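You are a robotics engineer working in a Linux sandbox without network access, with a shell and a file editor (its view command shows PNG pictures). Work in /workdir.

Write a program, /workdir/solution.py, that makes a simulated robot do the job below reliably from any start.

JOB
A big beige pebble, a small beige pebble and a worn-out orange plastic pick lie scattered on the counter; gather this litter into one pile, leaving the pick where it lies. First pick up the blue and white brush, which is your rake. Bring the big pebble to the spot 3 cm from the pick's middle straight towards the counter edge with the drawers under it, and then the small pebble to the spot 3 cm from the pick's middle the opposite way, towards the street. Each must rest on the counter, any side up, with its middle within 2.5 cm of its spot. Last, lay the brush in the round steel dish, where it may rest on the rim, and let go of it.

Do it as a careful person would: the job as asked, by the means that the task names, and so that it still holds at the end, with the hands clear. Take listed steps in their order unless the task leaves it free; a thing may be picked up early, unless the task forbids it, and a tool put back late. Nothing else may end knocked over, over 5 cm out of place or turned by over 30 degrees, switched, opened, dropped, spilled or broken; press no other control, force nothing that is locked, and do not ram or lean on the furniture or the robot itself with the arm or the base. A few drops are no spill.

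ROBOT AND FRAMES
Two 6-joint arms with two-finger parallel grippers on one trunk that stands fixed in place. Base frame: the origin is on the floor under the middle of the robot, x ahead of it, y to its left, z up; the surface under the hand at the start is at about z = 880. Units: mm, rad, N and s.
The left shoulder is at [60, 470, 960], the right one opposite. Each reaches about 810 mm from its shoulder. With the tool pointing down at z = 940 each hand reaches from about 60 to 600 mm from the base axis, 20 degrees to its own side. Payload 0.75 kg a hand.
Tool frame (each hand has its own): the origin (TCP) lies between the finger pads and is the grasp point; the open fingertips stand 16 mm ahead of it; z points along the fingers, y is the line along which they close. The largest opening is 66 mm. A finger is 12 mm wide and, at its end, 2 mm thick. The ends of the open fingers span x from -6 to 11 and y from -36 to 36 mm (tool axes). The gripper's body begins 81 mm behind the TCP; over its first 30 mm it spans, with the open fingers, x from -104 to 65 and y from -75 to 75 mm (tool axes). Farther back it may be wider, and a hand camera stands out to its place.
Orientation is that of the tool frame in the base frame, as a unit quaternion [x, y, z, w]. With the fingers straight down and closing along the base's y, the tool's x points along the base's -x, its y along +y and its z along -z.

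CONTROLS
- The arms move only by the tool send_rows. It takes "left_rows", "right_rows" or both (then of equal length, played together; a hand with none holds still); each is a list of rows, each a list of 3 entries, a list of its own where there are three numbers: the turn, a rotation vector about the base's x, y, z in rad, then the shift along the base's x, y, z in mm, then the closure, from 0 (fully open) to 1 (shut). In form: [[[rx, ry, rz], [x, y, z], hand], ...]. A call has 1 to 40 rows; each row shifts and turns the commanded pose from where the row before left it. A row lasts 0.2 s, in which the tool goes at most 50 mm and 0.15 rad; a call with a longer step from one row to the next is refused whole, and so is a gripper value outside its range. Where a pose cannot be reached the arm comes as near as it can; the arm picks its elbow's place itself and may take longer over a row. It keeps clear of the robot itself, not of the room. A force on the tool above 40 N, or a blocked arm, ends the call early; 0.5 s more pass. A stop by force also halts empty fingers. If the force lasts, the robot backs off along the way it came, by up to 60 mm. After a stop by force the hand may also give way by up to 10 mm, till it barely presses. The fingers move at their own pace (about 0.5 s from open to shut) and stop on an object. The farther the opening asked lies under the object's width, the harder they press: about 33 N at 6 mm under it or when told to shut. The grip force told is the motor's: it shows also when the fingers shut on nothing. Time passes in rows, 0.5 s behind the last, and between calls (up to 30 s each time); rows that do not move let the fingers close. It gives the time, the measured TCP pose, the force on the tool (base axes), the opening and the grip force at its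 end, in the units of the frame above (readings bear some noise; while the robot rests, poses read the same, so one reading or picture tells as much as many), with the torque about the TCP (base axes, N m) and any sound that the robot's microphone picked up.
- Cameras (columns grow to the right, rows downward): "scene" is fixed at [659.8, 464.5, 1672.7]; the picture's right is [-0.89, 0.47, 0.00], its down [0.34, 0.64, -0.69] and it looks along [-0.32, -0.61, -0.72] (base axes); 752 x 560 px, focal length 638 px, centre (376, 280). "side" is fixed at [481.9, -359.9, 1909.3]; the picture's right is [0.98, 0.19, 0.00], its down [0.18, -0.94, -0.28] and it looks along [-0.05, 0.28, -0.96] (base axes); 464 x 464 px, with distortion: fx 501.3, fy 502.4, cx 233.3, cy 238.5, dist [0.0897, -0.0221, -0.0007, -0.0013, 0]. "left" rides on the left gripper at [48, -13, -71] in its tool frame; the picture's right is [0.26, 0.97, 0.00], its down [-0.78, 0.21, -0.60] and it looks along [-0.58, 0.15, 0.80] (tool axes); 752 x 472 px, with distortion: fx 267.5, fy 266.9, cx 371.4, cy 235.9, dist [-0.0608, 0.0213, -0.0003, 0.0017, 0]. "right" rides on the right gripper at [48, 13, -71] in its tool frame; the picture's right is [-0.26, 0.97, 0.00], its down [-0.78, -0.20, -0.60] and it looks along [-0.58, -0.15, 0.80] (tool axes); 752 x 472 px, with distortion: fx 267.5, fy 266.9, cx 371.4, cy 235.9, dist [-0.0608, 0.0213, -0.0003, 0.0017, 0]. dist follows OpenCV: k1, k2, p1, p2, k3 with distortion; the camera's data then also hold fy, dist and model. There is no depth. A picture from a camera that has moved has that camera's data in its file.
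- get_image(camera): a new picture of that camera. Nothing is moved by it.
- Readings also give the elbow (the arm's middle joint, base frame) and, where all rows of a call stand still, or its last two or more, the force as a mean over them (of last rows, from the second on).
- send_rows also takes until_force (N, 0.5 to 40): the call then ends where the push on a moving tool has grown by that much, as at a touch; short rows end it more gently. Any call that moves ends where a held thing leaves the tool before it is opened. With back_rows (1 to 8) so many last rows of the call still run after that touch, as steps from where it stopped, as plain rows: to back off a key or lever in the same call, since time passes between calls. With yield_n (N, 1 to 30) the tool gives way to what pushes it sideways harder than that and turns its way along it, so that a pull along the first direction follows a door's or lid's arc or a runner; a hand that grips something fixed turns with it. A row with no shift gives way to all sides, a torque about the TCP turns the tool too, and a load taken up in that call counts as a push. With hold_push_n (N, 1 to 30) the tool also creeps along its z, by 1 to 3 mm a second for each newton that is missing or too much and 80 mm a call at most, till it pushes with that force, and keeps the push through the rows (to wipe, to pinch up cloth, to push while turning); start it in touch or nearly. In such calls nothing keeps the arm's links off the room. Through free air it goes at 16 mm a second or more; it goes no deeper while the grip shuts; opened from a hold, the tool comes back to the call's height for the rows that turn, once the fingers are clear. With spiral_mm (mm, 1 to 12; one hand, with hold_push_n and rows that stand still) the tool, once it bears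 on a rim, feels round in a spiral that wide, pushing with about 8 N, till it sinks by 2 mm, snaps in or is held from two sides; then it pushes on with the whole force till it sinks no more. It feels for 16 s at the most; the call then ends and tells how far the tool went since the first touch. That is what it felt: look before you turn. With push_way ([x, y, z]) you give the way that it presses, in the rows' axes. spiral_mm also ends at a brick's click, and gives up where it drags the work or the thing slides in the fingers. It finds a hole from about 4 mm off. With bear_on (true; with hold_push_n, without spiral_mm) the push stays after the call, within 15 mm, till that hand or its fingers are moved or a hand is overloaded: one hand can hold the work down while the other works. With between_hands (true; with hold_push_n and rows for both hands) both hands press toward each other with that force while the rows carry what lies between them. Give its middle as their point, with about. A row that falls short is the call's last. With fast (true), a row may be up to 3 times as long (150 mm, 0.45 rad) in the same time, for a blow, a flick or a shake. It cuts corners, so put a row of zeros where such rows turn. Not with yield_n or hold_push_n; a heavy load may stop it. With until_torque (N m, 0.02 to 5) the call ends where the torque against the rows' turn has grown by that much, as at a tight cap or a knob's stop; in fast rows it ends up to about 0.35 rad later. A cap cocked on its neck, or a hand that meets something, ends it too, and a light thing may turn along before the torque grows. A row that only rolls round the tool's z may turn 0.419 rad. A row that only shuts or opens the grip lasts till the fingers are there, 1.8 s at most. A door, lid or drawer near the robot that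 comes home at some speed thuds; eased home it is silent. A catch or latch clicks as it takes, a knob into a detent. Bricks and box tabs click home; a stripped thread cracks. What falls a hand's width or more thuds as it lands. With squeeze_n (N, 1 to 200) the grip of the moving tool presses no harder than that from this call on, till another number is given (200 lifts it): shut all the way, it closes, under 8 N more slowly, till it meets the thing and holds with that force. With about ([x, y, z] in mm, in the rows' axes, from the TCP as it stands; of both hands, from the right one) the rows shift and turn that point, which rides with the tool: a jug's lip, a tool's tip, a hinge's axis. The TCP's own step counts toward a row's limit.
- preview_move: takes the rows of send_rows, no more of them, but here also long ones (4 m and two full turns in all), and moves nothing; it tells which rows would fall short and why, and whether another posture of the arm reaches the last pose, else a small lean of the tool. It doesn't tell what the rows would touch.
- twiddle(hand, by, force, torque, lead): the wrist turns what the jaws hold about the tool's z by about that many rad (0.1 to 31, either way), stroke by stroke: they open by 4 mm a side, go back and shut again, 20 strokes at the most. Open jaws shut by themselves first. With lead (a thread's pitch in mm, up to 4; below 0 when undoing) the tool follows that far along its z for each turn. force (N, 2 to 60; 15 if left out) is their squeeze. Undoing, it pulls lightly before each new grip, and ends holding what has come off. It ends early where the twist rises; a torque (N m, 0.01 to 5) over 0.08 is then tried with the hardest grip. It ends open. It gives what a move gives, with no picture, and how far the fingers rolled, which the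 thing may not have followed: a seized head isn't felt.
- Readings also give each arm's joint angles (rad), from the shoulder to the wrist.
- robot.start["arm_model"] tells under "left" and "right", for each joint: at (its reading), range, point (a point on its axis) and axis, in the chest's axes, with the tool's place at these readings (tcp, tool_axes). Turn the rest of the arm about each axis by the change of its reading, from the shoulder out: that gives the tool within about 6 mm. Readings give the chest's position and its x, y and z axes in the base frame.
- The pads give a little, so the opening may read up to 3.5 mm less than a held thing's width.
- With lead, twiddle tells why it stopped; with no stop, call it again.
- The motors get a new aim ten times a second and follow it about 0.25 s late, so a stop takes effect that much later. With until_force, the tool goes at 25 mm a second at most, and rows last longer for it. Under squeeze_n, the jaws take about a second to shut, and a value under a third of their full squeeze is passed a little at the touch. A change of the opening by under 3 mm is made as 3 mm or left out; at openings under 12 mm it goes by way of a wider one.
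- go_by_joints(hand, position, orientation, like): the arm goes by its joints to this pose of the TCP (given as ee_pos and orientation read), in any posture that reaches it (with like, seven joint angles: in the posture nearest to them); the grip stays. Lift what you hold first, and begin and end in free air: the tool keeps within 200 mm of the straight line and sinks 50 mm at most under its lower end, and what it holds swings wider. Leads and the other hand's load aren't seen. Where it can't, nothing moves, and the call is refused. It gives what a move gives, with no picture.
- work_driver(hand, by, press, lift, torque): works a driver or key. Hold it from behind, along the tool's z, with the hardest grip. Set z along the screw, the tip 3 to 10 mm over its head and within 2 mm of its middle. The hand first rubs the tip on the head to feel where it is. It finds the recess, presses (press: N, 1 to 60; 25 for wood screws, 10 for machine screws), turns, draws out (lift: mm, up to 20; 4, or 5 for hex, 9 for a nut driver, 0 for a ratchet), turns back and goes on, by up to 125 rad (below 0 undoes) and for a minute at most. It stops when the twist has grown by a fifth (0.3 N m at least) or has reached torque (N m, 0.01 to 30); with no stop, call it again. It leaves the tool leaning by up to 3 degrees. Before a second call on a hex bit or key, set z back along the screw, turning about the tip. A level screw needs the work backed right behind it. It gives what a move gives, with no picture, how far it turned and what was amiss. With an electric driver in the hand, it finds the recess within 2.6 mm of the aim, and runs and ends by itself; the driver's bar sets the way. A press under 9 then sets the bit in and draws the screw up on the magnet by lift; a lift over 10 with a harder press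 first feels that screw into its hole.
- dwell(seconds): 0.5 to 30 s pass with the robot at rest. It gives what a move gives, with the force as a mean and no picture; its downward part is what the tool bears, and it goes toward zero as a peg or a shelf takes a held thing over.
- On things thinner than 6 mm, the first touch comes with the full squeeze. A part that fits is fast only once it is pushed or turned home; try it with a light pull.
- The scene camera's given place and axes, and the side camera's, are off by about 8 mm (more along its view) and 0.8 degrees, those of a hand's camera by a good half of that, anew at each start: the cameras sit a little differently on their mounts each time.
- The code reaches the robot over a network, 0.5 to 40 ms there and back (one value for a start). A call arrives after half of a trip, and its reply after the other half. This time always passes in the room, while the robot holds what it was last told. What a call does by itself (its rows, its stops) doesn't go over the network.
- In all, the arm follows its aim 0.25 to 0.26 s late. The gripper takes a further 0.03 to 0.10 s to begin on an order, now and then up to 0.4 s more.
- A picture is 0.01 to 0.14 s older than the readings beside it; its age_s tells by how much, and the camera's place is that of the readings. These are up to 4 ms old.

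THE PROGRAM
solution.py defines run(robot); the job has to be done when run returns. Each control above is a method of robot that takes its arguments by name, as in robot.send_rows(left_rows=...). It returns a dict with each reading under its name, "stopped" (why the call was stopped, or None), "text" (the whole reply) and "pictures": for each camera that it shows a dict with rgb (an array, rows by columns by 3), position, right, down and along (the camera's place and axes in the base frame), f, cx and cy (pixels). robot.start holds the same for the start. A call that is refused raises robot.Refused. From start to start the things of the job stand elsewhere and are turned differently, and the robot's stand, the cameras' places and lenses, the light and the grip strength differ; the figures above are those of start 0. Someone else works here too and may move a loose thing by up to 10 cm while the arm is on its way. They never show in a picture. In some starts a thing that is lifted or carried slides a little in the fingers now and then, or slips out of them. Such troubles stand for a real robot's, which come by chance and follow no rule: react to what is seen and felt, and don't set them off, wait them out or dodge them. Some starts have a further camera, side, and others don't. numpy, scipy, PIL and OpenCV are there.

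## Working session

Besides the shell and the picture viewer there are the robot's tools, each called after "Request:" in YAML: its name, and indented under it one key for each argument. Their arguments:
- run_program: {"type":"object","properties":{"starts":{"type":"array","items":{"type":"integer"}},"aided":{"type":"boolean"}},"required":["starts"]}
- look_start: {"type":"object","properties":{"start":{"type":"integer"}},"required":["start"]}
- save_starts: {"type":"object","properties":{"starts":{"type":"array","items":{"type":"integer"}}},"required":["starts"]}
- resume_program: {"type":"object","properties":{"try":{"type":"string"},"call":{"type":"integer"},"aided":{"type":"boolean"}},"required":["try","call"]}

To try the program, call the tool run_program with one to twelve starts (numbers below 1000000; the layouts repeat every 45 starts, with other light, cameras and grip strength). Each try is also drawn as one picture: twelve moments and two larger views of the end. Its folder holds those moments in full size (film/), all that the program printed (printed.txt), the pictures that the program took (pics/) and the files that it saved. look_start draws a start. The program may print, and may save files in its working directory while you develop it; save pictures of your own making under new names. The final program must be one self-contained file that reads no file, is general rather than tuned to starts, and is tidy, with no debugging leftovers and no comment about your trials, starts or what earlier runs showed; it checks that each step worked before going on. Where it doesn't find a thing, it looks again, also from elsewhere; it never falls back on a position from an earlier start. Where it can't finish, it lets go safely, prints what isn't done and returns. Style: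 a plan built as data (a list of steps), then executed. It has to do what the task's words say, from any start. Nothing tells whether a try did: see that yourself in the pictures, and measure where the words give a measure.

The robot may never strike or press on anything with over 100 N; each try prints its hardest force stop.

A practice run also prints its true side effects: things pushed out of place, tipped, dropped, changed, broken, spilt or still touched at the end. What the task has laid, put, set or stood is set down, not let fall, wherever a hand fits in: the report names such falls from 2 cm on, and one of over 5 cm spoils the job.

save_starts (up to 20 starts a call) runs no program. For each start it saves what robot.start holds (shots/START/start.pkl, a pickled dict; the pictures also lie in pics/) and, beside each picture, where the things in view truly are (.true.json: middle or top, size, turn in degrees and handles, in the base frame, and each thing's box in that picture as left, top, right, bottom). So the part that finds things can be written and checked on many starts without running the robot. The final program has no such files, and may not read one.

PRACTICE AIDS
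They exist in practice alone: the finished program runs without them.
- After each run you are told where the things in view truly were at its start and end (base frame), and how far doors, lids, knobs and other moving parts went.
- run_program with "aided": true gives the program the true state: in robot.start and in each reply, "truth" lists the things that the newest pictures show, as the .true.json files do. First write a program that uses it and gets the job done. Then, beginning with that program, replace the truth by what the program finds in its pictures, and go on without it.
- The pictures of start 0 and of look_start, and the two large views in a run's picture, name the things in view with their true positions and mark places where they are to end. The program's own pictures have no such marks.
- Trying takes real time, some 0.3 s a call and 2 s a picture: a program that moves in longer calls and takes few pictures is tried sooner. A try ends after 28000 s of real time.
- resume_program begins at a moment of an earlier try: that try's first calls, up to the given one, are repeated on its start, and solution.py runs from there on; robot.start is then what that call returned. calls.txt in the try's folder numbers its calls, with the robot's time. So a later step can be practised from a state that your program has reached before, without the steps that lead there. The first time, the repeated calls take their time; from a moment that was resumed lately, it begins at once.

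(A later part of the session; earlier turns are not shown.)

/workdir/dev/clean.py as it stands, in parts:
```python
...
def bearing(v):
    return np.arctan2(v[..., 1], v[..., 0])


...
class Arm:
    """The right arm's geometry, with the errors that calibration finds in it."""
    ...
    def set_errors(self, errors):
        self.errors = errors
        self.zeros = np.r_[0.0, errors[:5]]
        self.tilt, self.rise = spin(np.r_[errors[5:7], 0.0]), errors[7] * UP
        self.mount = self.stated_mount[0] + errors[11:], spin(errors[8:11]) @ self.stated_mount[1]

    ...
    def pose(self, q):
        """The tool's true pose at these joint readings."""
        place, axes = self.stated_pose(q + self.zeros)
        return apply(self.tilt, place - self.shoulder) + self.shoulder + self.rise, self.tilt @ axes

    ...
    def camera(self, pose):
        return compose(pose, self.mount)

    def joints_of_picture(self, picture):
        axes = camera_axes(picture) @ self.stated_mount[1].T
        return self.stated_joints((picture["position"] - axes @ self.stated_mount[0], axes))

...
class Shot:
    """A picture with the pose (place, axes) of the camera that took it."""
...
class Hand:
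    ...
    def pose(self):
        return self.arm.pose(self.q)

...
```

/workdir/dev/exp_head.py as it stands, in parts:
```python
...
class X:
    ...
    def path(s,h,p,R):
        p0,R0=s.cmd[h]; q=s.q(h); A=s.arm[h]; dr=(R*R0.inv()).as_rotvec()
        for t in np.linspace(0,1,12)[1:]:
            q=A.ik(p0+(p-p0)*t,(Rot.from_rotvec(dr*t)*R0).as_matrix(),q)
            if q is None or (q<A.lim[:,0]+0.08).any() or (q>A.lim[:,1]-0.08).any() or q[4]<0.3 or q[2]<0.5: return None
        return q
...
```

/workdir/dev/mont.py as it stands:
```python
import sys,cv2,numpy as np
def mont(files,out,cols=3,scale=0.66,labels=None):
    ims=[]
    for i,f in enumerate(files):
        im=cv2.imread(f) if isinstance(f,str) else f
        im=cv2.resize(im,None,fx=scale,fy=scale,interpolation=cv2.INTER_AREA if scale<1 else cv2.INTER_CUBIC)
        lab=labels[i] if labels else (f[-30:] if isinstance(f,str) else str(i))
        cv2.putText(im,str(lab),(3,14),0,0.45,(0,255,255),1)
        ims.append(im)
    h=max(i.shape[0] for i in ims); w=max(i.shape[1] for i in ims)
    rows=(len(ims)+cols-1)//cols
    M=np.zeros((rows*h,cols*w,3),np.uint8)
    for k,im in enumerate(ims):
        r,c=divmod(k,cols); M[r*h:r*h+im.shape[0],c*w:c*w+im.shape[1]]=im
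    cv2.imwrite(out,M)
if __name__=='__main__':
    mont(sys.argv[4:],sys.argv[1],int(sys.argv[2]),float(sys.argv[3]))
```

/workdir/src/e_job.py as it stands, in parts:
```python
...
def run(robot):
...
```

Request:
run_program:
  starts: [1,2,5,9]
  aided: true

```text
start 1: the program ran to its end; ended at 352 s after 199 calls; force stops 0; side effects: none; picture: runs/009_start1/film.png
truly, at the start (base frame, mm): board brush middle [383.0, -311.0, 888.0], turned -62.0 degrees; pebble middle [263.0, 137.0, 885.0], turned -48.0 degrees; repair counter middle [636.0, 126.0, 441.0], turned -90.0 degrees; pebble middle [419.0, 61.0, 884.0], turned -178.0 degrees; steel parts dish middle [576.0, -262.0, 901.0], turned 98.0 degrees; orange opening pick middle [314.0, -63.0, 880.0], turned -90.0 degrees; lid middle [605.0, -128.0, 1090.0], turned 180.0 degrees; cleaning alcohol bottle middle [605.0, -128.0, 986.0], turned 180.0 degrees; tool drawer middle [417.0, -63.0, 761.0], slid to 0.0 (shut 0.0, open 340.0); yellowed printed case middle [574.0, 104.0, 885.0], turned -91.0 degrees; heater temperature dial middle [546.0, -510.0, 917.0], turned to 0.0 degrees (shut -135.0, open 135.0); screen heater middle [625.0, -485.0, 926.0], turned -90.0 degrees; lid middle [700.0, -122.0, 1070.0], turned 180.0 degrees; heater switch middle [550.0, -558.0, 918.0], turned to -9.0 degrees (shut -9.0, open 9.0); white usb cable middle [623.0, 0.0, 885.0]; contact cleaner can middle [700.0, -122.0, 977.0], turned 180.0 degrees
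truly, at the end (base frame, mm): board brush middle [553.0, -244.0, 922.0], turned -33.0 degrees; pebble middle [284.0, -59.0, 885.0], turned -82.0 degrees; repair counter middle [636.0, 126.0, 441.0], turned -90.0 degrees; pebble middle [350.0, -68.0, 884.0], turned -167.0 degrees; steel parts dish middle [576.0, -262.0, 901.0], turned 98.0 degrees; lid middle [605.0, -128.0, 1090.0], turned 180.0 degrees; cleaning alcohol bottle middle [605.0, -128.0, 986.0], turned 180.0 degrees; lid middle [700.0, -122.0, 1070.0], turned 180.0 degrees; contact cleaner can middle [700.0, -122.0, 977.0], turned 180.0 degrees; screen heater middle [625.0, -485.0, 926.0], turned -90.0 degrees; heater temperature dial middle [546.0, -510.0, 917.0], turned to 0.0 degrees (shut -135.0, open 135.0); heater switch middle [550.0, -558.0, 918.0], turned to -9.0 degrees (shut -9.0, open 9.0); white usb cable middle [623.0, 0.0, 885.0]; orange opening pick middle [314.0, -63.0, 880.0], turned -90.0 degrees; screen cleaner trigger middle [555.0, -639.0, 1060.0], turned to -0.0 degrees (shut 0.0, open 20.0); usb cable plug middle [681.0, 14.0, 884.0], turned -128.0 degrees
truly, parts that move: tool drawer slides from 0 (shut) to 340 (open) mm: 0 at the start, 0 to 0 on the way, 0 at the end; heater temperature dial turns from -135 (shut) to 135 (open) degrees: 0 at the start, 0 to 0 on the way, 0 at the end; heater switch turns from -9 (shut) to 9 (open) degrees: -9 at the start, -9 to -9 on the way, -9 at the end; screen cleaner trigger turns from 0 (shut) to 20 (open) degrees: -0 at the start, -0 to -0 on the way, -0 at the end; hutch socket switch turns from -8 (shut) to 8 (open) degrees: -8 at the start, -8 to -8 on the way, -8 at the end; battery drawer slides from 0 (shut) to 340 (open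) mm: 0 at the start, 0 to 0 on the way, 0 at the end; ticket drawer slides from 0 (shut) to 340 (open) mm: 0 at the start, 0 to 0 on the way, 0 at the end
Trying again: the fingers did not close on the brush.
Both pebbles lie by the pick and the brush lies in the dish.

start 2: the program ran to its end; ended at 308 s after 193 calls; force stops 6, the hardest at 59 N; side effects: none; picture: runs/009_start2/film.png
truly, at the start (base frame, mm): board brush middle [331.0, -377.0, 888.0], turned -20.0 degrees; pebble middle [288.0, 26.0, 885.0], turned -143.0 degrees; repair counter middle [636.0, 176.0, 441.0], turned -90.0 degrees; pebble middle [362.0, 94.0, 884.0], turned -98.0 degrees; steel parts dish middle [645.0, -222.0, 901.0], turned 104.0 degrees; orange opening pick middle [366.0, -40.0, 880.0], turned -90.0 degrees; tool drawer middle [417.0, -13.0, 761.0], slid to 0.0 (shut 0.0, open 340.0); lid middle [605.0, -78.0, 1090.0], turned 180.0 degrees; yellowed printed case middle [574.0, 154.0, 885.0], turned -91.0 degrees; cleaning alcohol bottle middle [605.0, -78.0, 986.0], turned 180.0 degrees; white usb cable middle [623.0, 50.0, 885.0]; usb cable plug middle [681.0, 64.0, 884.0], turned -128.0 degrees; lid middle [700.0, -72.0, 1070.0], turned 180.0 degrees; heater temperature dial middle [546.0, -460.0, 917.0], turned to 0.0 degrees (shut -135.0, open 135.0); silver foil battery middle [625.0, 249.0, 885.0], turned -109.0 degrees; contact cleaner can middle [700.0, -72.0, 977.0], turned 180.0 degrees
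truly, at the end (base frame, mm): board brush middle [606.0, -220.0, 923.0], turned -6.0 degrees; pebble middle [339.0, -39.0, 885.0], turned -145.0 degrees; repair counter middle [636.0, 176.0, 441.0], turned -90.0 degrees; pebble middle [399.0, -42.0, 884.0], turned -24.0 degrees; steel parts dish middle [645.0, -222.0, 901.0], turned 104.0 degrees; lid middle [605.0, -78.0, 1090.0], turned 180.0 degrees; hutch socket switch middle [760.0, -257.0, 985.0], turned to -8.0 degrees (shut -8.0, open 8.0); cleaning alcohol bottle middle [605.0, -78.0, 986.0], turned 180.0 degrees; screen heater middle [625.0, -435.0, 926.0], turned -90.0 degrees; heater temperature dial middle [546.0, -460.0, 917.0], turned to 0.0 degrees (shut -135.0, open 135.0); lid middle [700.0, -72.0, 1070.0], turned 180.0 degrees; contact cleaner can middle [700.0, -72.0, 977.0], turned 180.0 degrees; heater switch middle [550.0, -508.0, 918.0], turned to -9.0 degrees (shut -9.0, open 9.0); screen cleaner trigger middle [555.0, -589.0, 1060.0], turned to -0.0 degrees (shut 0.0, open 20.0); orange opening pick middle [366.0, -40.0, 880.0], turned -90.0 degrees; usb cable box middle [900.0, -278.0, 1140.0], turned -88.0 degrees
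truly, parts that move: tool drawer slides from 0 (shut) to 340 (open) mm: 0 at the start, 0 to 0 on the way, 0 at the end; heater temperature dial turns from -135 (shut) to 135 (open) degrees: 0 at the start, 0 to 0 on the way, 0 at the end; screen cleaner trigger turns from 0 (shut) to 20 (open) degrees: -0 at the start, -0 to -0 on the way, -0 at the end; ticket drawer slides from 0 (shut) to 340 (open) mm: 0 at the start, 0 to 0 on the way, 0 at the end; hutch socket switch turns from -8 (shut) to 8 (open) degrees: -8 at the start, -8 to -8 on the way, -8 at the end; heater switch turns from -9 (shut) to 9 (open) degrees: -9 at the start, -9 to -9 on the way, -9 at the end; battery drawer slides from 0 (shut) to 340 (open) mm: 0 at the start, 0 to 0 on the way, 0 at the end
Trying again: the fingers did not close on the brush.
Trying again: the fingers did not close on the brush.
Trying again: the fingers did not close on the brush.
Trying again: the fingers did not close on the brush.
Trying again: the fingers did not close on the brush.
Trying again: the fingers did not close on the brush.
Both pebbles lie by the pick and the brush lies in the dish.

start 5: the program ran to its end; ended at 398 s after 233 calls; force stops 0; side effects: orange pick was pushed out of place; picture: runs/009_start5/film.png
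truly, at the start (base frame, mm): board brush middle [340.0, -230.0, 888.0], turned 5.0 degrees; pebble middle [417.0, 0.0, 885.0], turned 80.0 degrees; repair counter middle [636.0, 126.0, 441.0], turned -90.0 degrees; pebble middle [354.0, 83.0, 884.0], turned -100.0 degrees; steel parts dish middle [668.0, -264.0, 901.0], turned -79.0 degrees; orange opening pick middle [363.0, -125.0, 880.0], turned -90.0 degrees; yellowed printed case middle [574.0, 104.0, 885.0], turned -91.0 degrees; lid middle [605.0, -128.0, 1090.0], turned 180.0 degrees; tool drawer middle [417.0, -63.0, 761.0], slid to 0.0 (shut 0.0, open 340.0); cleaning alcohol bottle middle [605.0, -128.0, 986.0], turned 180.0 degrees; white usb cable middle [623.0, 0.0, 885.0]; heater temperature dial middle [546.0, -510.0, 917.0], turned to 0.0 degrees (shut -135.0, open 135.0); silver foil battery middle [625.0, 199.0, 885.0], turned -109.0 degrees; lid middle [700.0, -122.0, 1070.0], turned 180.0 degrees; heater switch middle [550.0, -558.0, 918.0], turned to -9.0 degrees (shut -9.0, open 9.0); screen heater middle [625.0, -485.0, 926.0], turned -90.0 degrees
truly, at the end (base frame, mm): board brush middle [633.0, -264.0, 922.0], turned 0.0 degrees; pebble middle [306.0, -127.0, 885.0], turned 85.0 degrees; repair counter middle [636.0, 126.0, 441.0], turned -90.0 degrees; pebble middle [373.0, -125.0, 884.0], turned 145.0 degrees; steel parts dish middle [668.0, -264.0, 901.0], turned -79.0 degrees; hutch socket switch middle [760.0, -307.0, 985.0], turned to -8.0 degrees (shut -8.0, open 8.0); lid middle [605.0, -128.0, 1090.0], turned 180.0 degrees; cleaning alcohol bottle middle [605.0, -128.0, 986.0], turned 180.0 degrees; lid middle [700.0, -122.0, 1070.0], turned 180.0 degrees; screen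 heater middle [625.0, -485.0, 926.0], turned -90.0 degrees; contact cleaner can middle [700.0, -122.0, 977.0], turned 180.0 degrees; heater temperature dial middle [546.0, -510.0, 917.0], turned to 0.0 degrees (shut -135.0, open 135.0); heater switch middle [550.0, -558.0, 918.0], turned to -9.0 degrees (shut -9.0, open 9.0); usb cable box middle [900.0, -328.0, 1140.0], turned -88.0 degrees; usb cable box middle [900.0, -240.0, 1140.0], turned -92.0 degrees; screen cleaner trigger middle [555.0, -639.0, 1060.0], turned to -0.0 degrees (shut 0.0, open 20.0)
truly, parts that move: tool drawer slides from 0 (shut) to 340 (open) mm: 0 at the start, 0 to 0 on the way, 0 at the end; heater temperature dial turns from -135 (shut) to 135 (open) degrees: 0 at the start, 0 to 0 on the way, 0 at the end; heater switch turns from -9 (shut) to 9 (open) degrees: -9 at the start, -9 to -9 on the way, -9 at the end; screen cleaner trigger turns from 0 (shut) to 20 (open) degrees: -0 at the start, -0 to -0 on the way, -0 at the end; ticket drawer slides from 0 (shut) to 340 (open) mm: 0 at the start, 0 to 0 on the way, 0 at the end; hutch socket switch turns from -8 (shut) to 8 (open) degrees: -8 at the start, -8 to -8 on the way, -8 at the end; battery drawer slides from 0 (shut) to 340 (open) mm: 0 at the start, 0 to 0 on the way, 0 at the end
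Trying again: the brush has slipped out of the fingers.
Trying again: the fingers did not close on the brush.
Trying again: the fingers did not close on the brush.
Trying again: the fingers did not close on the brush.
Trying again: the fingers did not close on the brush.
Trying again: the brush has slipped out of the fingers.
Both pebbles lie by the pick and the brush lies in the dish.

start 9: the program ran to its end; ended at 220 s after 92 calls; force stops 0; side effects: board brush lies in screw dish, not on its rim; picture: runs/009_start9/film.png
truly, at the start (base frame, mm): board brush middle [390.0, -217.0, 888.0], turned 109.0 degrees; pebble middle [388.0, 151.0, 885.0], turned -21.0 degrees; repair counter middle [636.0, 176.0, 441.0], turned -90.0 degrees; pebble middle [485.0, -39.0, 884.0], turned -94.0 degrees; steel parts dish middle [647.0, -207.0, 901.0], turned 91.0 degrees; orange opening pick middle [419.0, 46.0, 880.0], turned -90.0 degrees; yellowed printed case middle [574.0, 154.0, 885.0], turned -91.0 degrees; tool drawer middle [417.0, -13.0, 761.0], slid to 0.0 (shut 0.0, open 340.0); lid middle [605.0, -78.0, 1090.0], turned 180.0 degrees; white usb cable middle [623.0, 50.0, 885.0]; cleaning alcohol bottle middle [605.0, -78.0, 986.0], turned -180.0 degrees; silver foil battery middle [625.0, 249.0, 885.0], turned -109.0 degrees; usb cable plug middle [681.0, 64.0, 884.0], turned -128.0 degrees; lid middle [700.0, -72.0, 1070.0], turned 180.0 degrees; gold precision screwdriver middle [610.0, 366.0, 885.0], turned 96.0 degrees; contact cleaner can middle [700.0, -72.0, 977.0], turned 180.0 degrees
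truly, at the end (base frame, mm): board brush middle [477.0, -177.0, 888.0], turned 103.0 degrees; pebble middle [388.0, 151.0, 885.0], turned -21.0 degrees; repair counter middle [636.0, 176.0, 441.0], turned -90.0 degrees; pebble middle [485.0, -39.0, 884.0], turned -94.0 degrees; steel parts dish middle [647.0, -207.0, 901.0], turned 91.0 degrees; heater temperature dial middle [546.0, -460.0, 917.0], turned to 0.0 degrees (shut -135.0, open 135.0); cleaning alcohol bottle middle [605.0, -78.0, 986.0], turned -180.0 degrees; screen heater middle [625.0, -435.0, 926.0], turned -90.0 degrees; heater switch middle [550.0, -508.0, 918.0], turned to -9.0 degrees (shut -9.0, open 9.0); lid middle [605.0, -78.0, 1090.0], turned 180.0 degrees; orange opening pick middle [419.0, 46.0, 880.0], turned -90.0 degrees; contact cleaner can middle [700.0, -72.0, 977.0], turned 180.0 degrees; hutch socket switch middle [760.0, -257.0, 985.0], turned to -8.0 degrees (shut -8.0, open 8.0); lid middle [700.0, -72.0, 1070.0], turned 180.0 degrees; screen cleaner trigger middle [555.0, -589.0, 1060.0], turned to -0.0 degrees (shut 0.0, open 20.0); white usb cable middle [623.0, 50.0, 885.0]
truly, parts that move: tool drawer slides from 0 (shut) to 340 (open) mm: 0 at the start, 0 to 0 on the way, 0 at the end; heater temperature dial turns from -135 (shut) to 135 (open) degrees: 0 at the start, 0 to 0 on the way, 0 at the end; heater switch turns from -9 (shut) to 9 (open) degrees: -9 at the start, -9 to -9 on the way, -9 at the end; screen cleaner trigger turns from 0 (shut) to 20 (open) degrees: -0 at the start, -0 to -0 on the way, -0 at the end; ticket drawer slides from 0 (shut) to 340 (open) mm: 0 at the start, 0 to 0 on the way, 0 at the end; hutch socket switch turns from -8 (shut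) to 8 (open) degrees: -8 at the start, -8 to -8 on the way, -8 at the end
Trying again: not all things were seen on the counter.
Stopped: not to be found: brush. Not done: pick up the brush; rake the big pebble to its spot; rake the small pebble to its spot; check the pile; lay the brush in the dish.
```

```bash
cd /workdir && cat > dev/log.py <<'E'
import sys,pickle,glob; sys.path.insert(0,'/workdir/dev')
exec(open('/workdir/dev/clean.py').read())
from mont import mont
np.set_printoptions(suppress=True,precision=1,linewidth=220)
def load(run): return pickle.load(open(glob.glob(f'/workdir/runs/{run}*/log.pkl')[0] if not glob.glob(f'/workdir/runs/{run}/log.pkl') else f'/workdir/runs/{run}/log.pkl','rb'))
def things(r,T):
    for t in r.get('truth',[]):
        n={'board brush':'brush','orange opening pick':'pick','steel parts dish':'dish'}.get(t['name'])
        if t['name']=='pebble': n='big' if max(t['size'])>19 else 'small'
        if n: T[n]=t
def shots(L):
    """(index, Shot, state) for every picture, with the calibration of its time"""
    arm=Arm(L[0][2]); out=[]
    for i,(n,k,r) in enumerate(L):
        if n=='get_image':
            st=next((kk for nn,kk,_ in L[i:] if 'errors' in kk),None)
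            p=dict(r['pictures']['right']); p['rgb']=cv2.imdecode(p['png'],1)
            if st: arm.set_errors(st['errors'])
            q=arm.joints_of_picture(p); s=Shot(p,arm.camera(arm.pose(q))); s.joints=q; s.mount=arm.mount; out.append((i,s,st))
    return out
def timeline(L,a=0,b=10**9,verbose=True):
    T={}; clock=0; last=''; arm=Arm(L[0][2]); w=0
    for i,(n,k,r) in enumerate(L):
        things(r,T); clock=r.get('clock',clock); w=r.get('right_width',w)
        tr=' '.join('%s %d,%d'%(m,*T[m]['centre'][:2]) for m in('big','small','pick') if m in T)
        br=T.get('brush'); br='br %d,%d,%d y%d t%d'%(*br['centre'],br['yaw'],br['tilt']) if br else ''
        if not a<=i<=b: last=tr; continue
        o=None
        if 'errors' in k: arm.set_errors(k['errors'])
        g=k.get('grip'); gs='grip %.1f %.1f'%(np.degrees(g[0]),g[1]) if g else ''
        if n=='send_rows' and (r['stopped'] or verbose>1): o='rows %d close %.2f w %.1f F %s %s'%(len(k.get('right_rows',[])),k.get('right_rows',[[0,0,0]])[0][2],w,r['right_wrist_force'],r['stopped'])
        if n=='mark:look' and verbose: o='look z%.0f w%.1f %s %s'%(arm.pose(k['q'])[0][2],w,gs,br)
        if n=='mark:go' and verbose>1: o='go z%.1f err %s %s'%(k['target'][0][2],arm.pose(k['q'])[0]-k['target'][0],br)
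        if n in('mark:find','mark:survey','mark:find_dish'): o=n[5:]+' '+' '.join('%s %d,%d'%(m,*p) for m,p in k['places'].items())+(' edge %.0f %.3f'%k['edge'] if 'survey' in n else '')
        if n=='mark:next_stroke': o='STROKE %s %s->%s h%.0f r%.0f s%.0f'%(k['name'],k['start'],k['end'],np.degrees(bearing(k['axes'][:,0])),np.degrees(np.arcsin(k['axes'][2,1])),np.degrees(-np.arcsin(k['axes'][2,0])))
        if n=='mark:lay_down': o='laid '+br
        if o: print('%3d %3.0fs %s'%(i,clock,o),('   TRUE '+tr) if tr!=last else ''); last=tr
if __name__=='__main__':
    timeline(load(sys.argv[1]),*map(int,sys.argv[2:]))
E
python3 dev/log.py 009_start2 40 135 2
```

```text
 41  69s look z966 w66.0  br 331,-377,888 y-20 t0 
 42  73s rows 16 close 0.00 w 66.0 F [-11.6, -17.4, -2.9] None 
 44  73s look z955 w66.0  br 331,-377,888 y-20 t0 
 45  78s rows 22 close 0.00 w 66.0 F [11.8, 12.6, -0.8] None 
 47  78s look z958 w66.0  br 331,-377,888 y-20 t0 
 48  86s rows 36 close 0.00 w 66.0 F [12.1, 6.9, 1.8] None 
 50  86s look z971 w66.0  br 331,-377,888 y-20 t0 
 51  91s rows 21 close 0.00 w 66.0 F [-14.1, -9.0, -4.8] None 
 53  91s look z1041 w66.0  br 331,-377,888 y-20 t0 
 54  96s rows 16 close 0.00 w 66.0 F [-23.3, -13.3, -18.1] None 
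 56  96s look z1138 w66.0  br 331,-377,888 y-20 t0 
 57  96s find_dish big 288,34 small 360,103 pick 369,-29 brush 305,-356 dish 651,-208 
 58  97s rows 2 close 0.30 w 46.0 F [-17.8, -8.5, -13.1] None 
 59 100s rows 12 close 0.30 w 46.0 F [13.2, 6.6, 2.9] None 
 61 100s look z970 w46.0  br 331,-377,888 y-20 t0 
 62 100s find big 288,34 small 360,103 pick 369,-32 brush 304,-356 dish 651,-208 
 63 105s rows 22 close 0.30 w 46.0 F [6.1, 10.8, 1.3] None 
 65 105s look z956 w46.0  br 331,-377,888 y-20 t0 
 66 106s rows 4 close 0.30 w 46.0 F [0.5, 1.7, 8.0] None 
 67 106s go z914.7 err [ 0.7 -0.3  0.4] br 331,-377,888 y-20 t0 
 68 108s rows 4 close 0.30 w 46.0 F [-0.2, 2.1, 8.1] None 
 69 108s go z902.7 err [-0.5  1.  -0. ] br 331,-377,888 y-20 t0 
 70 109s rows 3 close 0.30 w 45.5 F [-3.8, 1.9, 14.7] None 
 71 109s go z897.2 err [-0.  -0.8  1.5] br 331,-377,888 y-20 t0 
 72 110s rows 2 close 1.00 w 13.8 F [-1.1, -1.8, 11.8] None 
 74 111s rows 2 close 0.30 w 38.9 F [-3.2, -0.4, 1.2] stopped in row 1 (right hand): the force on the tool passed its limit at 50 N (the readings are from after the stop); the commanded pose is now the measured one 
 75 112s rows 2 close 0.30 w 45.8 F [-1.8, -0.1, 3.1] None 
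 76 114s rows 7 close 0.30 w 45.8 F [1.2, -0.5, -11.0] None 
 77 115s rows 2 close 0.30 w 45.8 F [1.7, -0.4, -10.9] None 
 78 118s rows 11 close 0.30 w 45.8 F [-10.2, -3.7, -3.9] None 
 80 118s look z975 w45.8  br 331,-377,888 y-20 t0 
 81 118s find big 288,34 small 360,103 pick 369,-32 brush 306,-356 dish 651,-208 
 82 121s rows 11 close 0.30 w 45.8 F [7.2, 10.0, -0.7] None 
 84 121s look z955 w45.8  br 331,-377,888 y-20 t0 
 85 122s rows 4 close 0.30 w 45.8 F [-0.3, 3.1, 7.0] None 
 86 122s go z914.7 err [-0.6  0.7  0.7] br 331,-377,888 y-20 t0 
 87 124s rows 4 close 0.30 w 45.8 F [-1.4, 2.4, 8.6] None 
 88 124s go z902.7 err [ 0.7 -0.9 -1. ] br 331,-377,888 y-20 t0 
 89 125s rows 3 close 0.30 w 45.4 F [-2.7, 1.0, 12.0] None 
 90 125s go z897.2 err [-0.4 -0.2  1.5] br 331,-377,888 y-20 t0 
 91 126s rows 2 close 1.00 w 13.8 F [-2.5, 8.5, 10.3] None 
 93 126s rows 2 close 0.30 w 36.7 F [-3.4, -6.3, 3.8] stopped in row 1 (right hand): the force on the tool passed its limit at 49 N (the readings are from after the stop); the commanded pose is now the measured one 
 94 128s rows 2 close 0.30 w 45.1 F [-9.9, -10.2, 6.4] None 
 95 130s rows 7 close 0.30 w 46.0 F [1.2, 0.1, -10.4] None 
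 96 130s rows 2 close 0.30 w 46.0 F [2.6, 0.2, -10.6] None 
 97 133s rows 11 close 0.30 w 46.0 F [-9.9, -4.6, -5.3] None 
 99 133s look z975 w46.0  br 331,-379,888 y-17 t11 
100 133s find big 288,34 small 360,103 pick 369,-32 brush 305,-359 dish 651,-208 
101 136s rows 11 close 0.30 w 46.0 F [7.1, 10.2, 1.0] None 
103 136s look z955 w46.0  br 331,-379,888 y-17 t11 
104 138s rows 4 close 0.30 w 46.0 F [0.0, 1.1, 7.7] None 
105 138s go z914.7 err [ 0.4 -0.6 -0.2] br 331,-379,888 y-17 t11 
106 139s rows 3 close 0.30 w 46.0 F [-0.8, 3.7, 8.6] None 
107 139s go z902.7 err [0.5 0.9 0.8] br 331,-379,888 y-17 t11 
108 140s rows 4 close 0.30 w 45.5 F [-4.5, 1.9, 15.1] None 
109 140s go z897.2 err [-0.2 -0.8  1.5] br 331,-379,888 y-17 t11 
110 141s rows 2 close 1.00 w 13.8 F [-0.6, 3.5, 11.9] None 
112 142s rows 2 close 0.30 w 31.6 F [-3.2, -3.2, 3.2] stopped in row 1 (right hand): the force on the tool passed its limit at 59 N (the readings are from after the stop); the commanded pose is now the measured one 
113 143s rows 2 close 0.30 w 46.4 F [-3.4, -1.5, 2.4] None 
114 145s rows 7 close 0.30 w 46.4 F [3.8, 0.0, -11.0] None 
115 146s rows 2 close 0.30 w 46.4 F [2.2, -0.8, -10.6] None 
116 150s rows 17 close 0.30 w 46.4 F [-1.1, 1.6, -8.3] None 
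118 150s look z969 w46.4  br 330,-385,888 y-12 t11 
119 150s find big 288,34 small 360,103 pick 369,-32 brush 303,-368 dish 651,-208 
120 154s rows 18 close 0.30 w 46.4 F [6.4, 11.1, 2.1] None 
122 154s look z957 w46.4  br 330,-385,888 y-12 t11 
123 156s rows 4 close 0.30 w 46.4 F [1.5, 1.6, 8.5] None 
124 156s go z914.7 err [0.9 0.1 0.3] br 330,-385,888 y-12 t11 
125 157s rows 4 close 0.30 w 46.4 F [0.4, 4.4, 6.8] None 
126 157s go z902.7 err [-1.3  0.8 -0.9] br 330,-385,888 y-12 t11 
127 158s rows 3 close 0.30 w 46.1 F [-5.8, 2.4, 11.9] None 
128 158s go z897.2 err [ 0.3 -0.4  1.8] br 330,-385,888 y-12 t11 
129 159s rows 2 close 1.00 w 13.8 F [-2.0, -2.2, 8.9] None 
131 160s rows 2 close 0.30 w 40.1 F [-3.0, -2.4, 3.3] stopped in row 1 (right hand): the force on the tool passed its limit at 42 N (the readings are from after the stop); the commanded pose is now the measured one 
132 161s rows 2 close 0.30 w 46.2 F [-4.4, -0.5, 3.2] None 
133 163s rows 7 close 0.30 w 46.2 F [2.1, -0.4, -11.4] None 
134 164s rows 2 close 0.30 w 46.2 F [3.3, -0.3, -11.4] None 
135 168s rows 18 close 0.30 w 46.2 F [-9.6, -3.7, -6.6] None 
```

```bash
cd /workdir && python3 dev/log.py 009_start5 55 | cut -c1-200
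```

```text
 57  99s look z1147 w66.0  br 340,-230,888 y5 t0 
 58  99s find_dish big 412,0 small 349,82 pick 361,-124 brush 299,-233 dish 664,-266 
 62 103s look z971 w46.1  br 340,-230,888 y5 t0 
 63 103s find big 412,0 small 349,82 pick 361,-124 brush 299,-232 dish 664,-266 
 66 108s look z955 w46.1  br 340,-230,888 y5 t0 
 77 118s rows 10 close 1.00 w 0.0 F [1.1, 2.6, 1.3] stopped in row 8 (right hand): the held thing left the tool; the commanded pose is now the measured one    TRUE big 417,0 small 354,83 pick 357,-121
 83 123s look z975 w46.1  br 384,-137,888 y19 t11 
 86 128s look z979 w46.1  br 384,-137,888 y19 t11 
 90 139s look z977 w46.1  br 384,-137,888 y19 t11 
 93 143s look z1010 w46.1  br 384,-137,888 y19 t11 
 96 150s look z1015 w46.1  br 384,-137,888 y19 t11 
 97 150s find big 412,0 small 349,82 pick 355,-119 brush 345,-147 dish 664,-266 
100 155s look z957 w46.1  br 384,-137,888 y19 t11 
115 169s look z970 w46.8  br 383,-137,888 y20 t0 
116 169s find big 412,0 small 349,82 pick 355,-120 brush 345,-148 dish 664,-266 
119 173s look z957 w46.8  br 383,-137,888 y20 t0 
134 186s look z982 w46.6  br 383,-135,888 y20 t0 
135 186s find big 412,0 small 349,82 pick 355,-119 brush 344,-146 dish 664,-266 
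138 189s look z956 w46.6  br 383,-135,888 y20 t0 
153 204s look z969 w46.8  br 383,-134,888 y20 t11 
154 204s find big 412,0 small 349,82 pick 355,-120 brush 345,-145 dish 664,-266 
157 208s look z956 w46.8  br 383,-134,888 y20 t11 
172 222s look z971 w46.6  br 382,-132,888 y19 t0 
173 222s find big 412,0 small 349,82 pick 355,-119 brush 344,-142 dish 664,-266 
176 225s look z957 w46.6  br 382,-132,888 y19 t0 
187 234s rows 8 close 1.00 w 0.0 F [0.4, -0.9, 0.0] stopped in row 5 (right hand): the held thing left the tool; the commanded pose is now the measured one    TRUE big 417,0 small 354,83 pick 340,-130
193 240s look z983 w46.3  br 401,-126,888 y25 t11 
194 240s find big 413,1 small 349,82 pick 337,-127 brush 363,-140 dish 664,-266 
197 242s look z959 w46.3  br 401,-126,888 y25 t11 
210 251s look z977 w13.7 grip 31.8 39.4 br 470,3,951 y53 t19 
213 258s look z979 w13.7 grip 31.8 39.4 br 411,-197,953 y-82 t22 
214 258s find big 413,1 small 349,83 pick 338,-126 brush 363,-140 dish 664,-266 
215 258s STROKE big [413.2   1.4]->[319.9 -38.1] h99 r0 s5 
218 266s look z937 w13.4 grip 31.8 39.4 br 453,-75,916 y99 t12 
240 281s look z964 w13.4 grip 32.4 40.4 br 375,-75,938 y28 t16    TRUE big 325,-25 small 354,83 pick 340,-130
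241 281s find big 321,-23 small 349,83 pick 337,-126 brush 363,-140 dish 664,-266 
242 281s STROKE big [321.5 -23.7]->[ 277.9 -122.3] h-24 r0 s5 
245 285s look z939 w13.4 grip 32.4 40.1 br 267,30,923 y-24 t6 
267 299s look z977 w13.4 grip 32.4 40.1 br 275,-173,952 y-46 t17    TRUE big 279,-124 small 354,83 pick 340,-130
268 299s find big 275,-123 small 349,83 pick 336,-126 brush 363,-140 dish 664,-266 
269 299s STROKE big [ 276. -124.]->[ 301.9 -126.8] h84 r0 s5 
272 304s look z934 w13.4 grip 32.4 40.1 br 245,-202,919 y83 t7 
290 315s look z983 w13.4 grip 32.4 40.1 br 250,-68,969 y86 t20    TRUE big 306,-127 small 354,83 pick 340,-130
291 315s find big 302,-126 small 349,83 pick 337,-127 brush 363,-140 dish 664,-266 
294 317s look z985 w13.4 grip 32.5 40.3 br 293,143,970 y87 t20 
295 317s find big 302,-126 small 349,83 pick 337,-127 brush 363,-140 dish 664,-266 
296 317s STROKE small [349.7  83.6]->[394.   11.3] h31 r0 s5 
299 320s look z936 w13.4 grip 32.7 40.7 br 276,64,920 y31 t7 
319 334s look z957 w13.4 grip 32.7 40.7 br 400,-49,941 y-14 t6    TRUE big 306,-127 small 393,8 pick 340,-130
320 334s find big 302,-127 small 389,9 pick 337,-125 brush 363,-140 dish 664,-266 
321 334s STROKE small [389.4   9. ]->[402.6 -86.1] h8 r0 s5 
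324 336s look z936 w13.4 grip 32.7 40.7 br 314,19,920 y7 t7 
346 353s look z1028 w13.4 grip 35.2 40.5 br 423,-28,982 y117 t40    TRUE big 306,-127 small 405,-87 pick 340,-130
347 353s find big 300,-127 small 401,-87 pick 337,-127 brush 363,-140 dish 664,-266 
348 353s STROKE small [401.  -87.1]->[ 372.7 -127.4] h-35 r0 s5 
351 359s look z935 w13.4 grip 35.2 40.5 br 356,-25,919 y-35 t7 
369 371s look z982 w13.4 grip 35.2 40.5 br 447,-194,955 y-82 t26    TRUE big 306,-127 small 373,-125 pick 340,-130
370 371s find big 301,-127 small 368,-125 pick 338,-127 brush 363,-140 dish 664,-266 
373 373s look z977 w13.4 grip 35.3 40.6 br 268,-157,950 y-90 t19 
374 373s find big 301,-127 small 367,-124 pick 336,-126 brush 363,-140 dish 664,-266 
377 381s look z1027 w13.4 grip 40.6 39.6 br 513,-286,974 y129 t46 
378 381s find_dish big 301,-127 small 367,-124 pick 336,-126 brush 363,-140 dish 665,-263 
381 386s look z1000 w13.4 grip 40.6 39.6 br 630,-265,975 y0 t14 
391 395s laid br 633,-264,922 y0 t14 
395 398s look z1043 w65.5  br 633,-264,922 y0 t14 
```

```bash
cd /workdir && python3 - <<'E'
exec(open('dev/log.py').read().split("if __name__")[0])
ims=[];labs=[]
for run in('009_start2','009_start1','009_start5'):
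    L=load(run); n=0
    for i,s,st in shots(L):
        if L[i-1][0]=='send_rows' and len(L[i-1][1]['right_rows'])==2 and L[i-1][1]['right_rows'][0][2]==1:
            n+=1
            if n in(1,2,3,7): ims.append(s.rgb[100:330,260:460,::-1].copy()); labs.append('%s %d'%(run[4:],i))
mont(ims,'view/a.png',5,1.6,labs)
E
```

```text
(no output)
```

View /workdir/view/a.png

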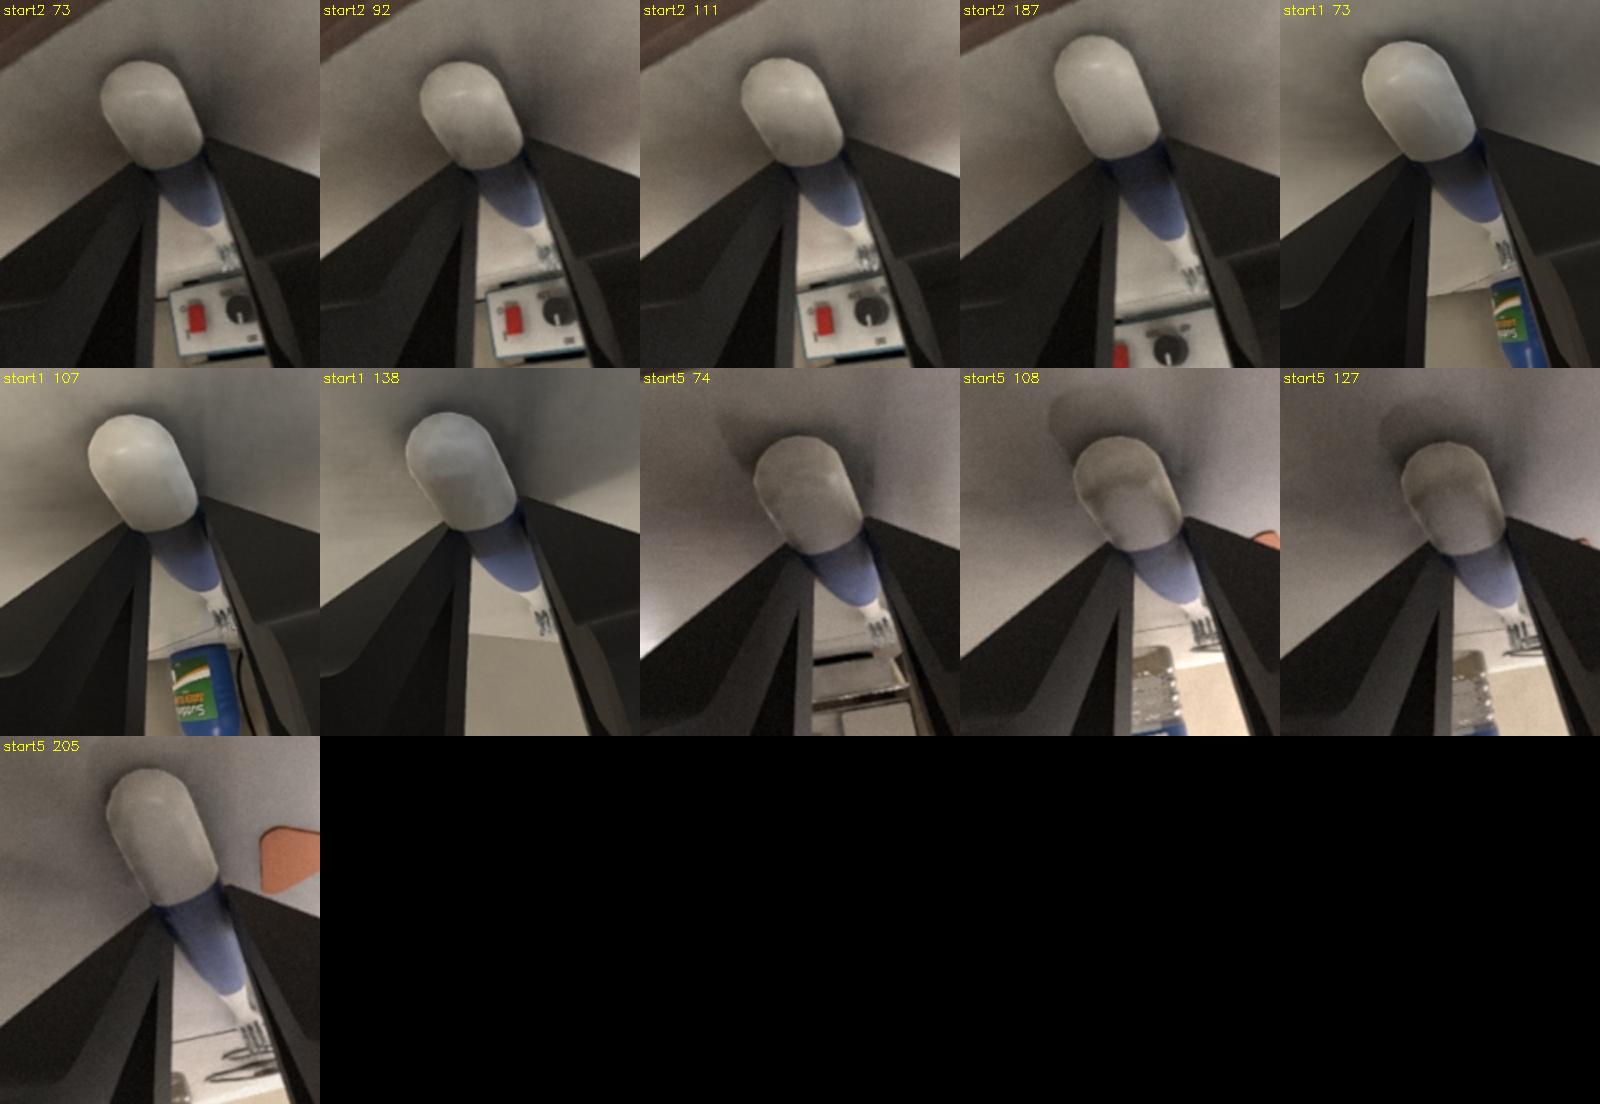

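```bash
cd /workdir && sed -i "s/br='br %d,%d,%d y%d t%d'%(\*br\['centre'\],br\['yaw'\],br\['tilt'\])/br='br %d,%d,%d y%d t%d foot%d'%(*br['centre'],br['yaw'],br['tilt'],br['foot_top_z'][0]-880)/" dev/log.py && python3 dev/log.py 009_start5 66 80 2| cut -c1-170;  python3 dev/log.py 009_start5 178 188 2| cut -c1-170; python3 dev/log.py 009_start5 198 209 2| cut -c1-170; python3 dev/log.py 009_start5 243 266 2 | grep -v rows| cut -c1-170; python3 dev/log.py 009_start5 322 345 2 | grep -v rows| cut -c1-170;  python3 dev/log.py 009_start5 378 400 2 | cut -c1-170
```

```text
 66 108s look z955 w46.1  br 340,-230,888 y5 t0 foot0 
 67 110s rows 4 close 0.30 w 46.1 F [-1.6, 1.6, 7.0] None 
 68 110s go z914.7 err [-0.7 -0.4  0.9] br 340,-230,888 y5 t0 foot0 
 69 111s rows 4 close 0.30 w 46.1 F [-1.5, 2.8, 7.0] None 
 70 111s go z902.7 err [ 0.5 -0.7  0.6] br 340,-230,888 y5 t0 foot0 
 71 113s rows 4 close 0.30 w 46.3 F [-3.9, 1.3, 13.9] None 
 72 113s go z897.2 err [ 0.9 -0.4  0.6] br 340,-230,888 y5 t0 foot0 
 73 114s rows 2 close 1.00 w 13.7 F [-6.3, -3.6, 8.7] None 
 75 115s rows 6 close 1.00 w 13.7 F [2.6, -0.5, -10.7] None 
 76 115s go z941.7 err [-0.   1.4 -2.5] br 340,-230,929 y5 t3 foot39 
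 77 118s rows 10 close 1.00 w 0.0 F [1.1, 2.6, 1.3] stopped in row 8 (right hand): the held thing left the tool; the commanded pose is now the measured one    TRUE big 41
 78 119s rows 2 close 0.30 w 46.1 F [-1.2, -2.4, -2.5] None 
 79 120s rows 3 close 0.30 w 46.1 F [0.3, -1.7, -9.0] None 
 80 121s rows 2 close 0.30 w 46.1 F [0.9, -1.2, -9.2] None 
178 227s go z914.7 err [-0.4 -1.5 -0.2] br 382,-132,888 y19 t0 foot0 
179 228s rows 3 close 0.30 w 46.6 F [0.1, 3.2, 7.1] None 
180 228s go z902.7 err [-0.1  1.4 -0.7] br 382,-132,888 y19 t0 foot0 
181 229s rows 3 close 0.30 w 46.6 F [-1.2, 2.9, 8.3] None 
182 229s go z897.2 err [ 0.8 -0.2  0.8] br 382,-132,888 y19 t0 foot0 
183 230s rows 2 close 1.00 w 13.2 F [-1.7, 3.7, 8.0] None 
185 232s rows 6 close 1.00 w 13.2 F [0.8, 0.6, -10.2] None 
186 232s go z941.7 err [ 0.5 -0.  -1.3] br 383,-132,930 y20 t1 foot41 
187 234s rows 8 close 1.00 w 0.0 F [0.4, -0.9, 0.0] stopped in row 5 (right hand): the held thing left the tool; the commanded pose is now the measured one    TRUE big 41
188 236s rows 2 close 0.30 w 46.3 F [-0.9, -1.2, -1.0] None 
198 244s rows 4 close 0.30 w 46.3 F [2.4, 1.6, 7.7] None 
199 244s go z917.0 err [-0.6  0.2 -0.1] br 401,-126,888 y25 t11 foot-1 
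200 245s rows 3 close 0.30 w 46.3 F [1.4, 3.3, 7.0] None 
201 245s go z905.0 err [ 0.3 -0.1 -0.6] br 401,-126,888 y25 t11 foot-1 
202 246s rows 3 close 0.30 w 46.3 F [-1.2, 0.4, 12.9] None 
203 246s go z899.5 err [ 0.6 -0.2  1.6] br 401,-126,888 y25 t11 foot-1 
204 247s rows 2 close 1.00 w 13.9 F [1.5, 1.5, 9.9] None 
206 249s rows 6 close 1.00 w 13.7 F [0.6, -0.1, -10.2] None 
207 249s go z944.0 err [-2.1  2.1 -0.2] br 398,-124,932 y25 t6 foot42 
208 251s rows 10 close 1.00 w 13.7 F [-12.8, -19.1, -6.3] None 
245 285s look z939 w13.4 grip 32.4 40.1 br 267,30,923 y-24 t6 foot27 
247 286s go z917.5 err [-2.   0.2  2.9] br 263,30,905 y-24 t7 foot9 
249 287s go z914.0 err [-0.1 -0.2 -4. ] br 264,27,894 y-24 t6 foot-1 
251 288s go z912.5 err [ 0.4  0.9 -1.1] br 262,22,896 y-24 t6 foot0 
253 290s go z912.5 err [ 0.5 -2.1 -1.2] br 251,-5,896 y-24 t7 foot0 
255 291s go z912.5 err [0.5 1.7 0.1] br 240,-27,897 y-24 t6 foot2 
257 293s go z912.5 err [-1.3 -1.5  0.1] br 227,-55,897 y-24 t7 foot1 
259 295s go z912.5 err [ 0.7  1.2 -0.3] br 218,-77,896 y-24 t7 foot0 
261 296s go z916.5 err [-0.4  0.2  1.1] br 219,-73,902 y-24 t6 foot7 
263 297s go z938.5 err [ 0.  -0.5  0.1] br 220,-72,923 y-24 t7 foot27 
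324 336s look z936 w13.4 grip 32.7 40.7 br 314,19,920 y7 t7 foot24 
326 338s go z917.5 err [-1.1  0.4  0.1] br 313,21,902 y8 t7 foot6 
328 339s go z914.0 err [0.4 0.5 2.5] br 315,17,901 y8 t7 foot5 
330 340s go z912.5 err [ 1.5 -0.5 -0.3] br 317,11,897 y8 t7 foot1 
332 341s go z912.5 err [ 0.1  0.5 -0.8] br 319,-12,896 y8 t7 foot0 
334 343s go z912.5 err [-0.6 -1.2 -1. ] br 321,-38,896 y8 t7 foot0 
336 344s go z912.5 err [-0.1  1.2  1.3] br 325,-60,898 y8 t7 foot2 
338 346s go z912.5 err [-0.4  0.8  0. ] br 328,-85,897 y8 t6 foot1 
340 347s go z916.5 err [ 0.6 -1.7 -0.4] br 328,-81,900 y8 t7 foot4 
342 348s go z938.5 err [-0.9  0.3  0.4] br 327,-77,923 y8 t7 foot27 
378 381s find_dish big 301,-127 small 367,-124 pick 336,-126 brush 363,-140 dish 665,-263 
379 386s rows 23 close 1.00 w 13.4 F [3.7, 1.3, 6.8] None 
381 386s look z1000 w13.4 grip 40.6 39.6 br 630,-265,975 y0 t14 foot64 
382 388s rows 5 close 1.00 w 13.4 F [3.3, 1.8, 6.2] None 
383 388s go z960.5 err [ 1.7  1.1 -0.3] br 634,-264,935 y0 t14 foot24 
384 389s rows 3 close 1.00 w 13.4 F [19.5, 10.3, -0.3] None 
385 389s go z951.5 err [ 0.3 -0.2  0.4] br 633,-265,927 y0 t14 foot16 
386 390s rows 3 close 1.00 w 13.4 F [3.5, 1.2, 6.7] None 
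387 390s go z946.5 err [-0.1  0.8  0.7] br 633,-264,922 y0 t14 foot12 
388 392s rows 2 close 0.72 w 18.5 F [-1.7, -0.3, -0.8] None 
389 393s rows 2 close 0.50 w 32.4 F [-2.3, -1.7, -1.3] None 
390 395s rows 7 close 0.50 w 32.4 F [-1.2, -0.4, -9.5] None 
391 395s laid br 633,-264,922 y0 t14 foot12 
392 396s rows 2 close 0.00 w 65.5 F [-0.8, -0.5, -8.4] None 
393 398s rows 8 close 0.00 w 65.5 F [-20.2, -5.4, -6.7] None 
395 398s look z1043 w65.5  br 633,-264,922 y0 t14 foot12 
```

```bash
cd /workdir && python3 dev/log.py 009_start1 60 | cut -c1-150 | grep -v ' find '; python3 dev/log.py 009_start9 | cut -c1-150 | awk 'NR%3==0 || /find|TRUE/'
```

```text
 61 106s look z973 w46.1  br 383,-311,888 y-62 t0 foot0 
 65 114s look z955 w46.1  br 383,-311,888 y-62 t0 foot0 
 78 123s look z962 w13.7 grip 47.7 9.2 br 224,-178,937 y-52 t16 foot22 
 88 136s laid br 392,-391,888 y-52 t0 foot0 
 92 140s look z976 w46.6  br 392,-391,888 y-52 t0 foot0 
 95 146s look z975 w46.6  br 392,-391,888 y-52 t0 foot0 
 99 151s look z956 w46.6  br 392,-391,888 y-52 t0 foot0 
112 161s look z959 w13.7 grip -18.0 48.6 br 326,-232,926 y-103 t25 foot-2 
122 171s laid br 317,-262,888 y-103 t0 foot0 
126 173s look z972 w46.6  br 317,-262,888 y-103 t0 foot0 
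130 176s look z958 w46.6  br 317,-262,888 y-103 t0 foot0 
145 189s look z977 w46.6  br 318,-262,888 y-104 t0 foot0 
149 191s look z957 w46.6  br 318,-262,888 y-104 t0 foot0 
162 204s look z967 w13.7 grip 40.1 36.8 br 316,135,946 y68 t16 foot38 
164 204s STROKE big [255.1 142.2]->[333.   67.9] h46 r0 s5 
167 208s look z926 w13.7 grip 40.2 37.1 br 188,98,911 y45 t7 foot12 
189 221s look z966 w13.7 grip 40.2 37.1 br 364,20,945 y10 t16 foot36    TRUE big 343,61 small 419,61 pick 314,-63
192 225s look z978 w13.7 grip 40.4 37.4 br 369,118,956 y88 t21 foot47 
194 225s STROKE big [335.3  65.8]->[268.3  30.1] h118 r0 s5 
197 228s look z935 w13.7 grip 42.6 37.0 br 402,5,918 y118 t8 foot18 
217 240s look z966 w13.7 grip 42.5 37.2 br 306,70,943 y125 t16 foot31    TRUE big 276,29 small 419,61 pick 314,-63
220 245s look z1021 w13.7 grip 48.3 36.7 br 357,32,975 y26 t45 foot26 
222 245s STROKE big [269.3  32.5]->[258.9 -78.5] h-5 r0 s5 
225 249s look z933 w13.7 grip 48.3 36.7 br 199,64,920 y-6 t7 foot24 
247 265s look z1022 w13.7 grip 48.3 36.7 br 335,-156,975 y-89 t45 foot26    TRUE big 260,-84 small 419,61 pick 314,-63
249 265s STROKE big [254.3 -80.9]->[276.2 -59.4] h134 r0 s5 
253 275s look z934 w13.7 grip 48.3 36.7 br 298,-160,919 y134 t9 foot19 
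271 286s look z1023 w13.7 grip 48.3 36.7 br 298,-7,976 y144 t42 foot27    TRUE big 284,-59 small 419,61 pick 314,-63
275 287s look z998 w13.7 grip 48.6 35.5 br 323,8,957 y143 t32 foot20 
277 287s STROKE small [412.1  64.7]->[393.7 -45.1] h-9 r11 s4 
280 294s look z938 w13.7 grip 48.6 35.5 br 343,97,924 y-9 t18 foot25 
302 312s look z1024 w13.7 grip 48.6 35.5 br 451,-20,974 y101 t45 foot22    TRUE big 284,-59 small 402,-51 pick 314,-63
304 312s STROKE small [395.2 -46.3]->[346.  -59.6] h104 r-11 s4 
307 315s look z935 w13.7 grip 48.6 35.5 br 443,-124,914 y103 t13 foot6 
325 326s look z1014 w13.7 grip 48.3 37.8 br 411,-60,975 y91 t31 foot40    TRUE big 284,-59 small 350,-68 pick 314,-63
329 329s look z976 w13.7 grip 48.4 38.0 br 263,18,947 y61 t28 foot25 
333 332s look z996 w13.7 grip 48.3 37.8 br 445,-186,956 y63 t31 foot20 
334 332s find_dish big 278,-54 small 344,-63 pick 310,-59 brush 322,-223 dish 577,-257 
337 339s look z1005 w13.7 grip 48.3 37.8 br 551,-243,973 y-33 t22 foot51 
347 348s laid br 553,-244,922 y-33 t14 foot12 
351 352s look z1051 w65.7  br 553,-244,922 y-33 t14 foot12 
  4   6s look z1097 w66.1  br 390,-217,888 y109 t0 foot0    TRUE big 388,151 small 485,-39 pick 419,46
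 10  18s look z1093 w66.1  br 390,-217,888 y109 t0 foot0 
 19  32s look z1085 w66.1  br 390,-217,888 y109 t0 foot0 
 31  49s look z1076 w46.1  br 390,-217,888 y109 t0 foot0 
 40  67s look z1058 w46.1  br 390,-217,888 y109 t0 foot0 
 49  77s look z1057 w46.1  br 390,-217,888 y109 t0 foot0 
 58  88s look z964 w46.1  br 477,-177,888 y103 t11 foot-1 
 67 103s look z948 w46.1  br 477,-177,888 y103 t11 foot-1 
 77 130s look z965 w46.1  br 477,-177,888 y103 t11 foot-1 
 86 144s look z1136 w46.1  br 477,-177,888 y103 t11 foot-1 
 87 144s find_dish big 378,159 small 478,-30 pick 414,54 brush 398,-243 dish 644,-197 
 94 152s look z967 w46.1  br 477,-177,888 y103 t11 foot-1 
104 173s look z970 w46.1  br 477,-177,888 y103 t11 foot-1 
114 193s look z980 w46.1  br 477,-177,888 y103 t11 foot-1 
123 205s look z962 w46.1  br 477,-177,888 y103 t11 foot-1 
132 217s look z969 w46.1  br 477,-177,888 y103 t11 foot-1 
```

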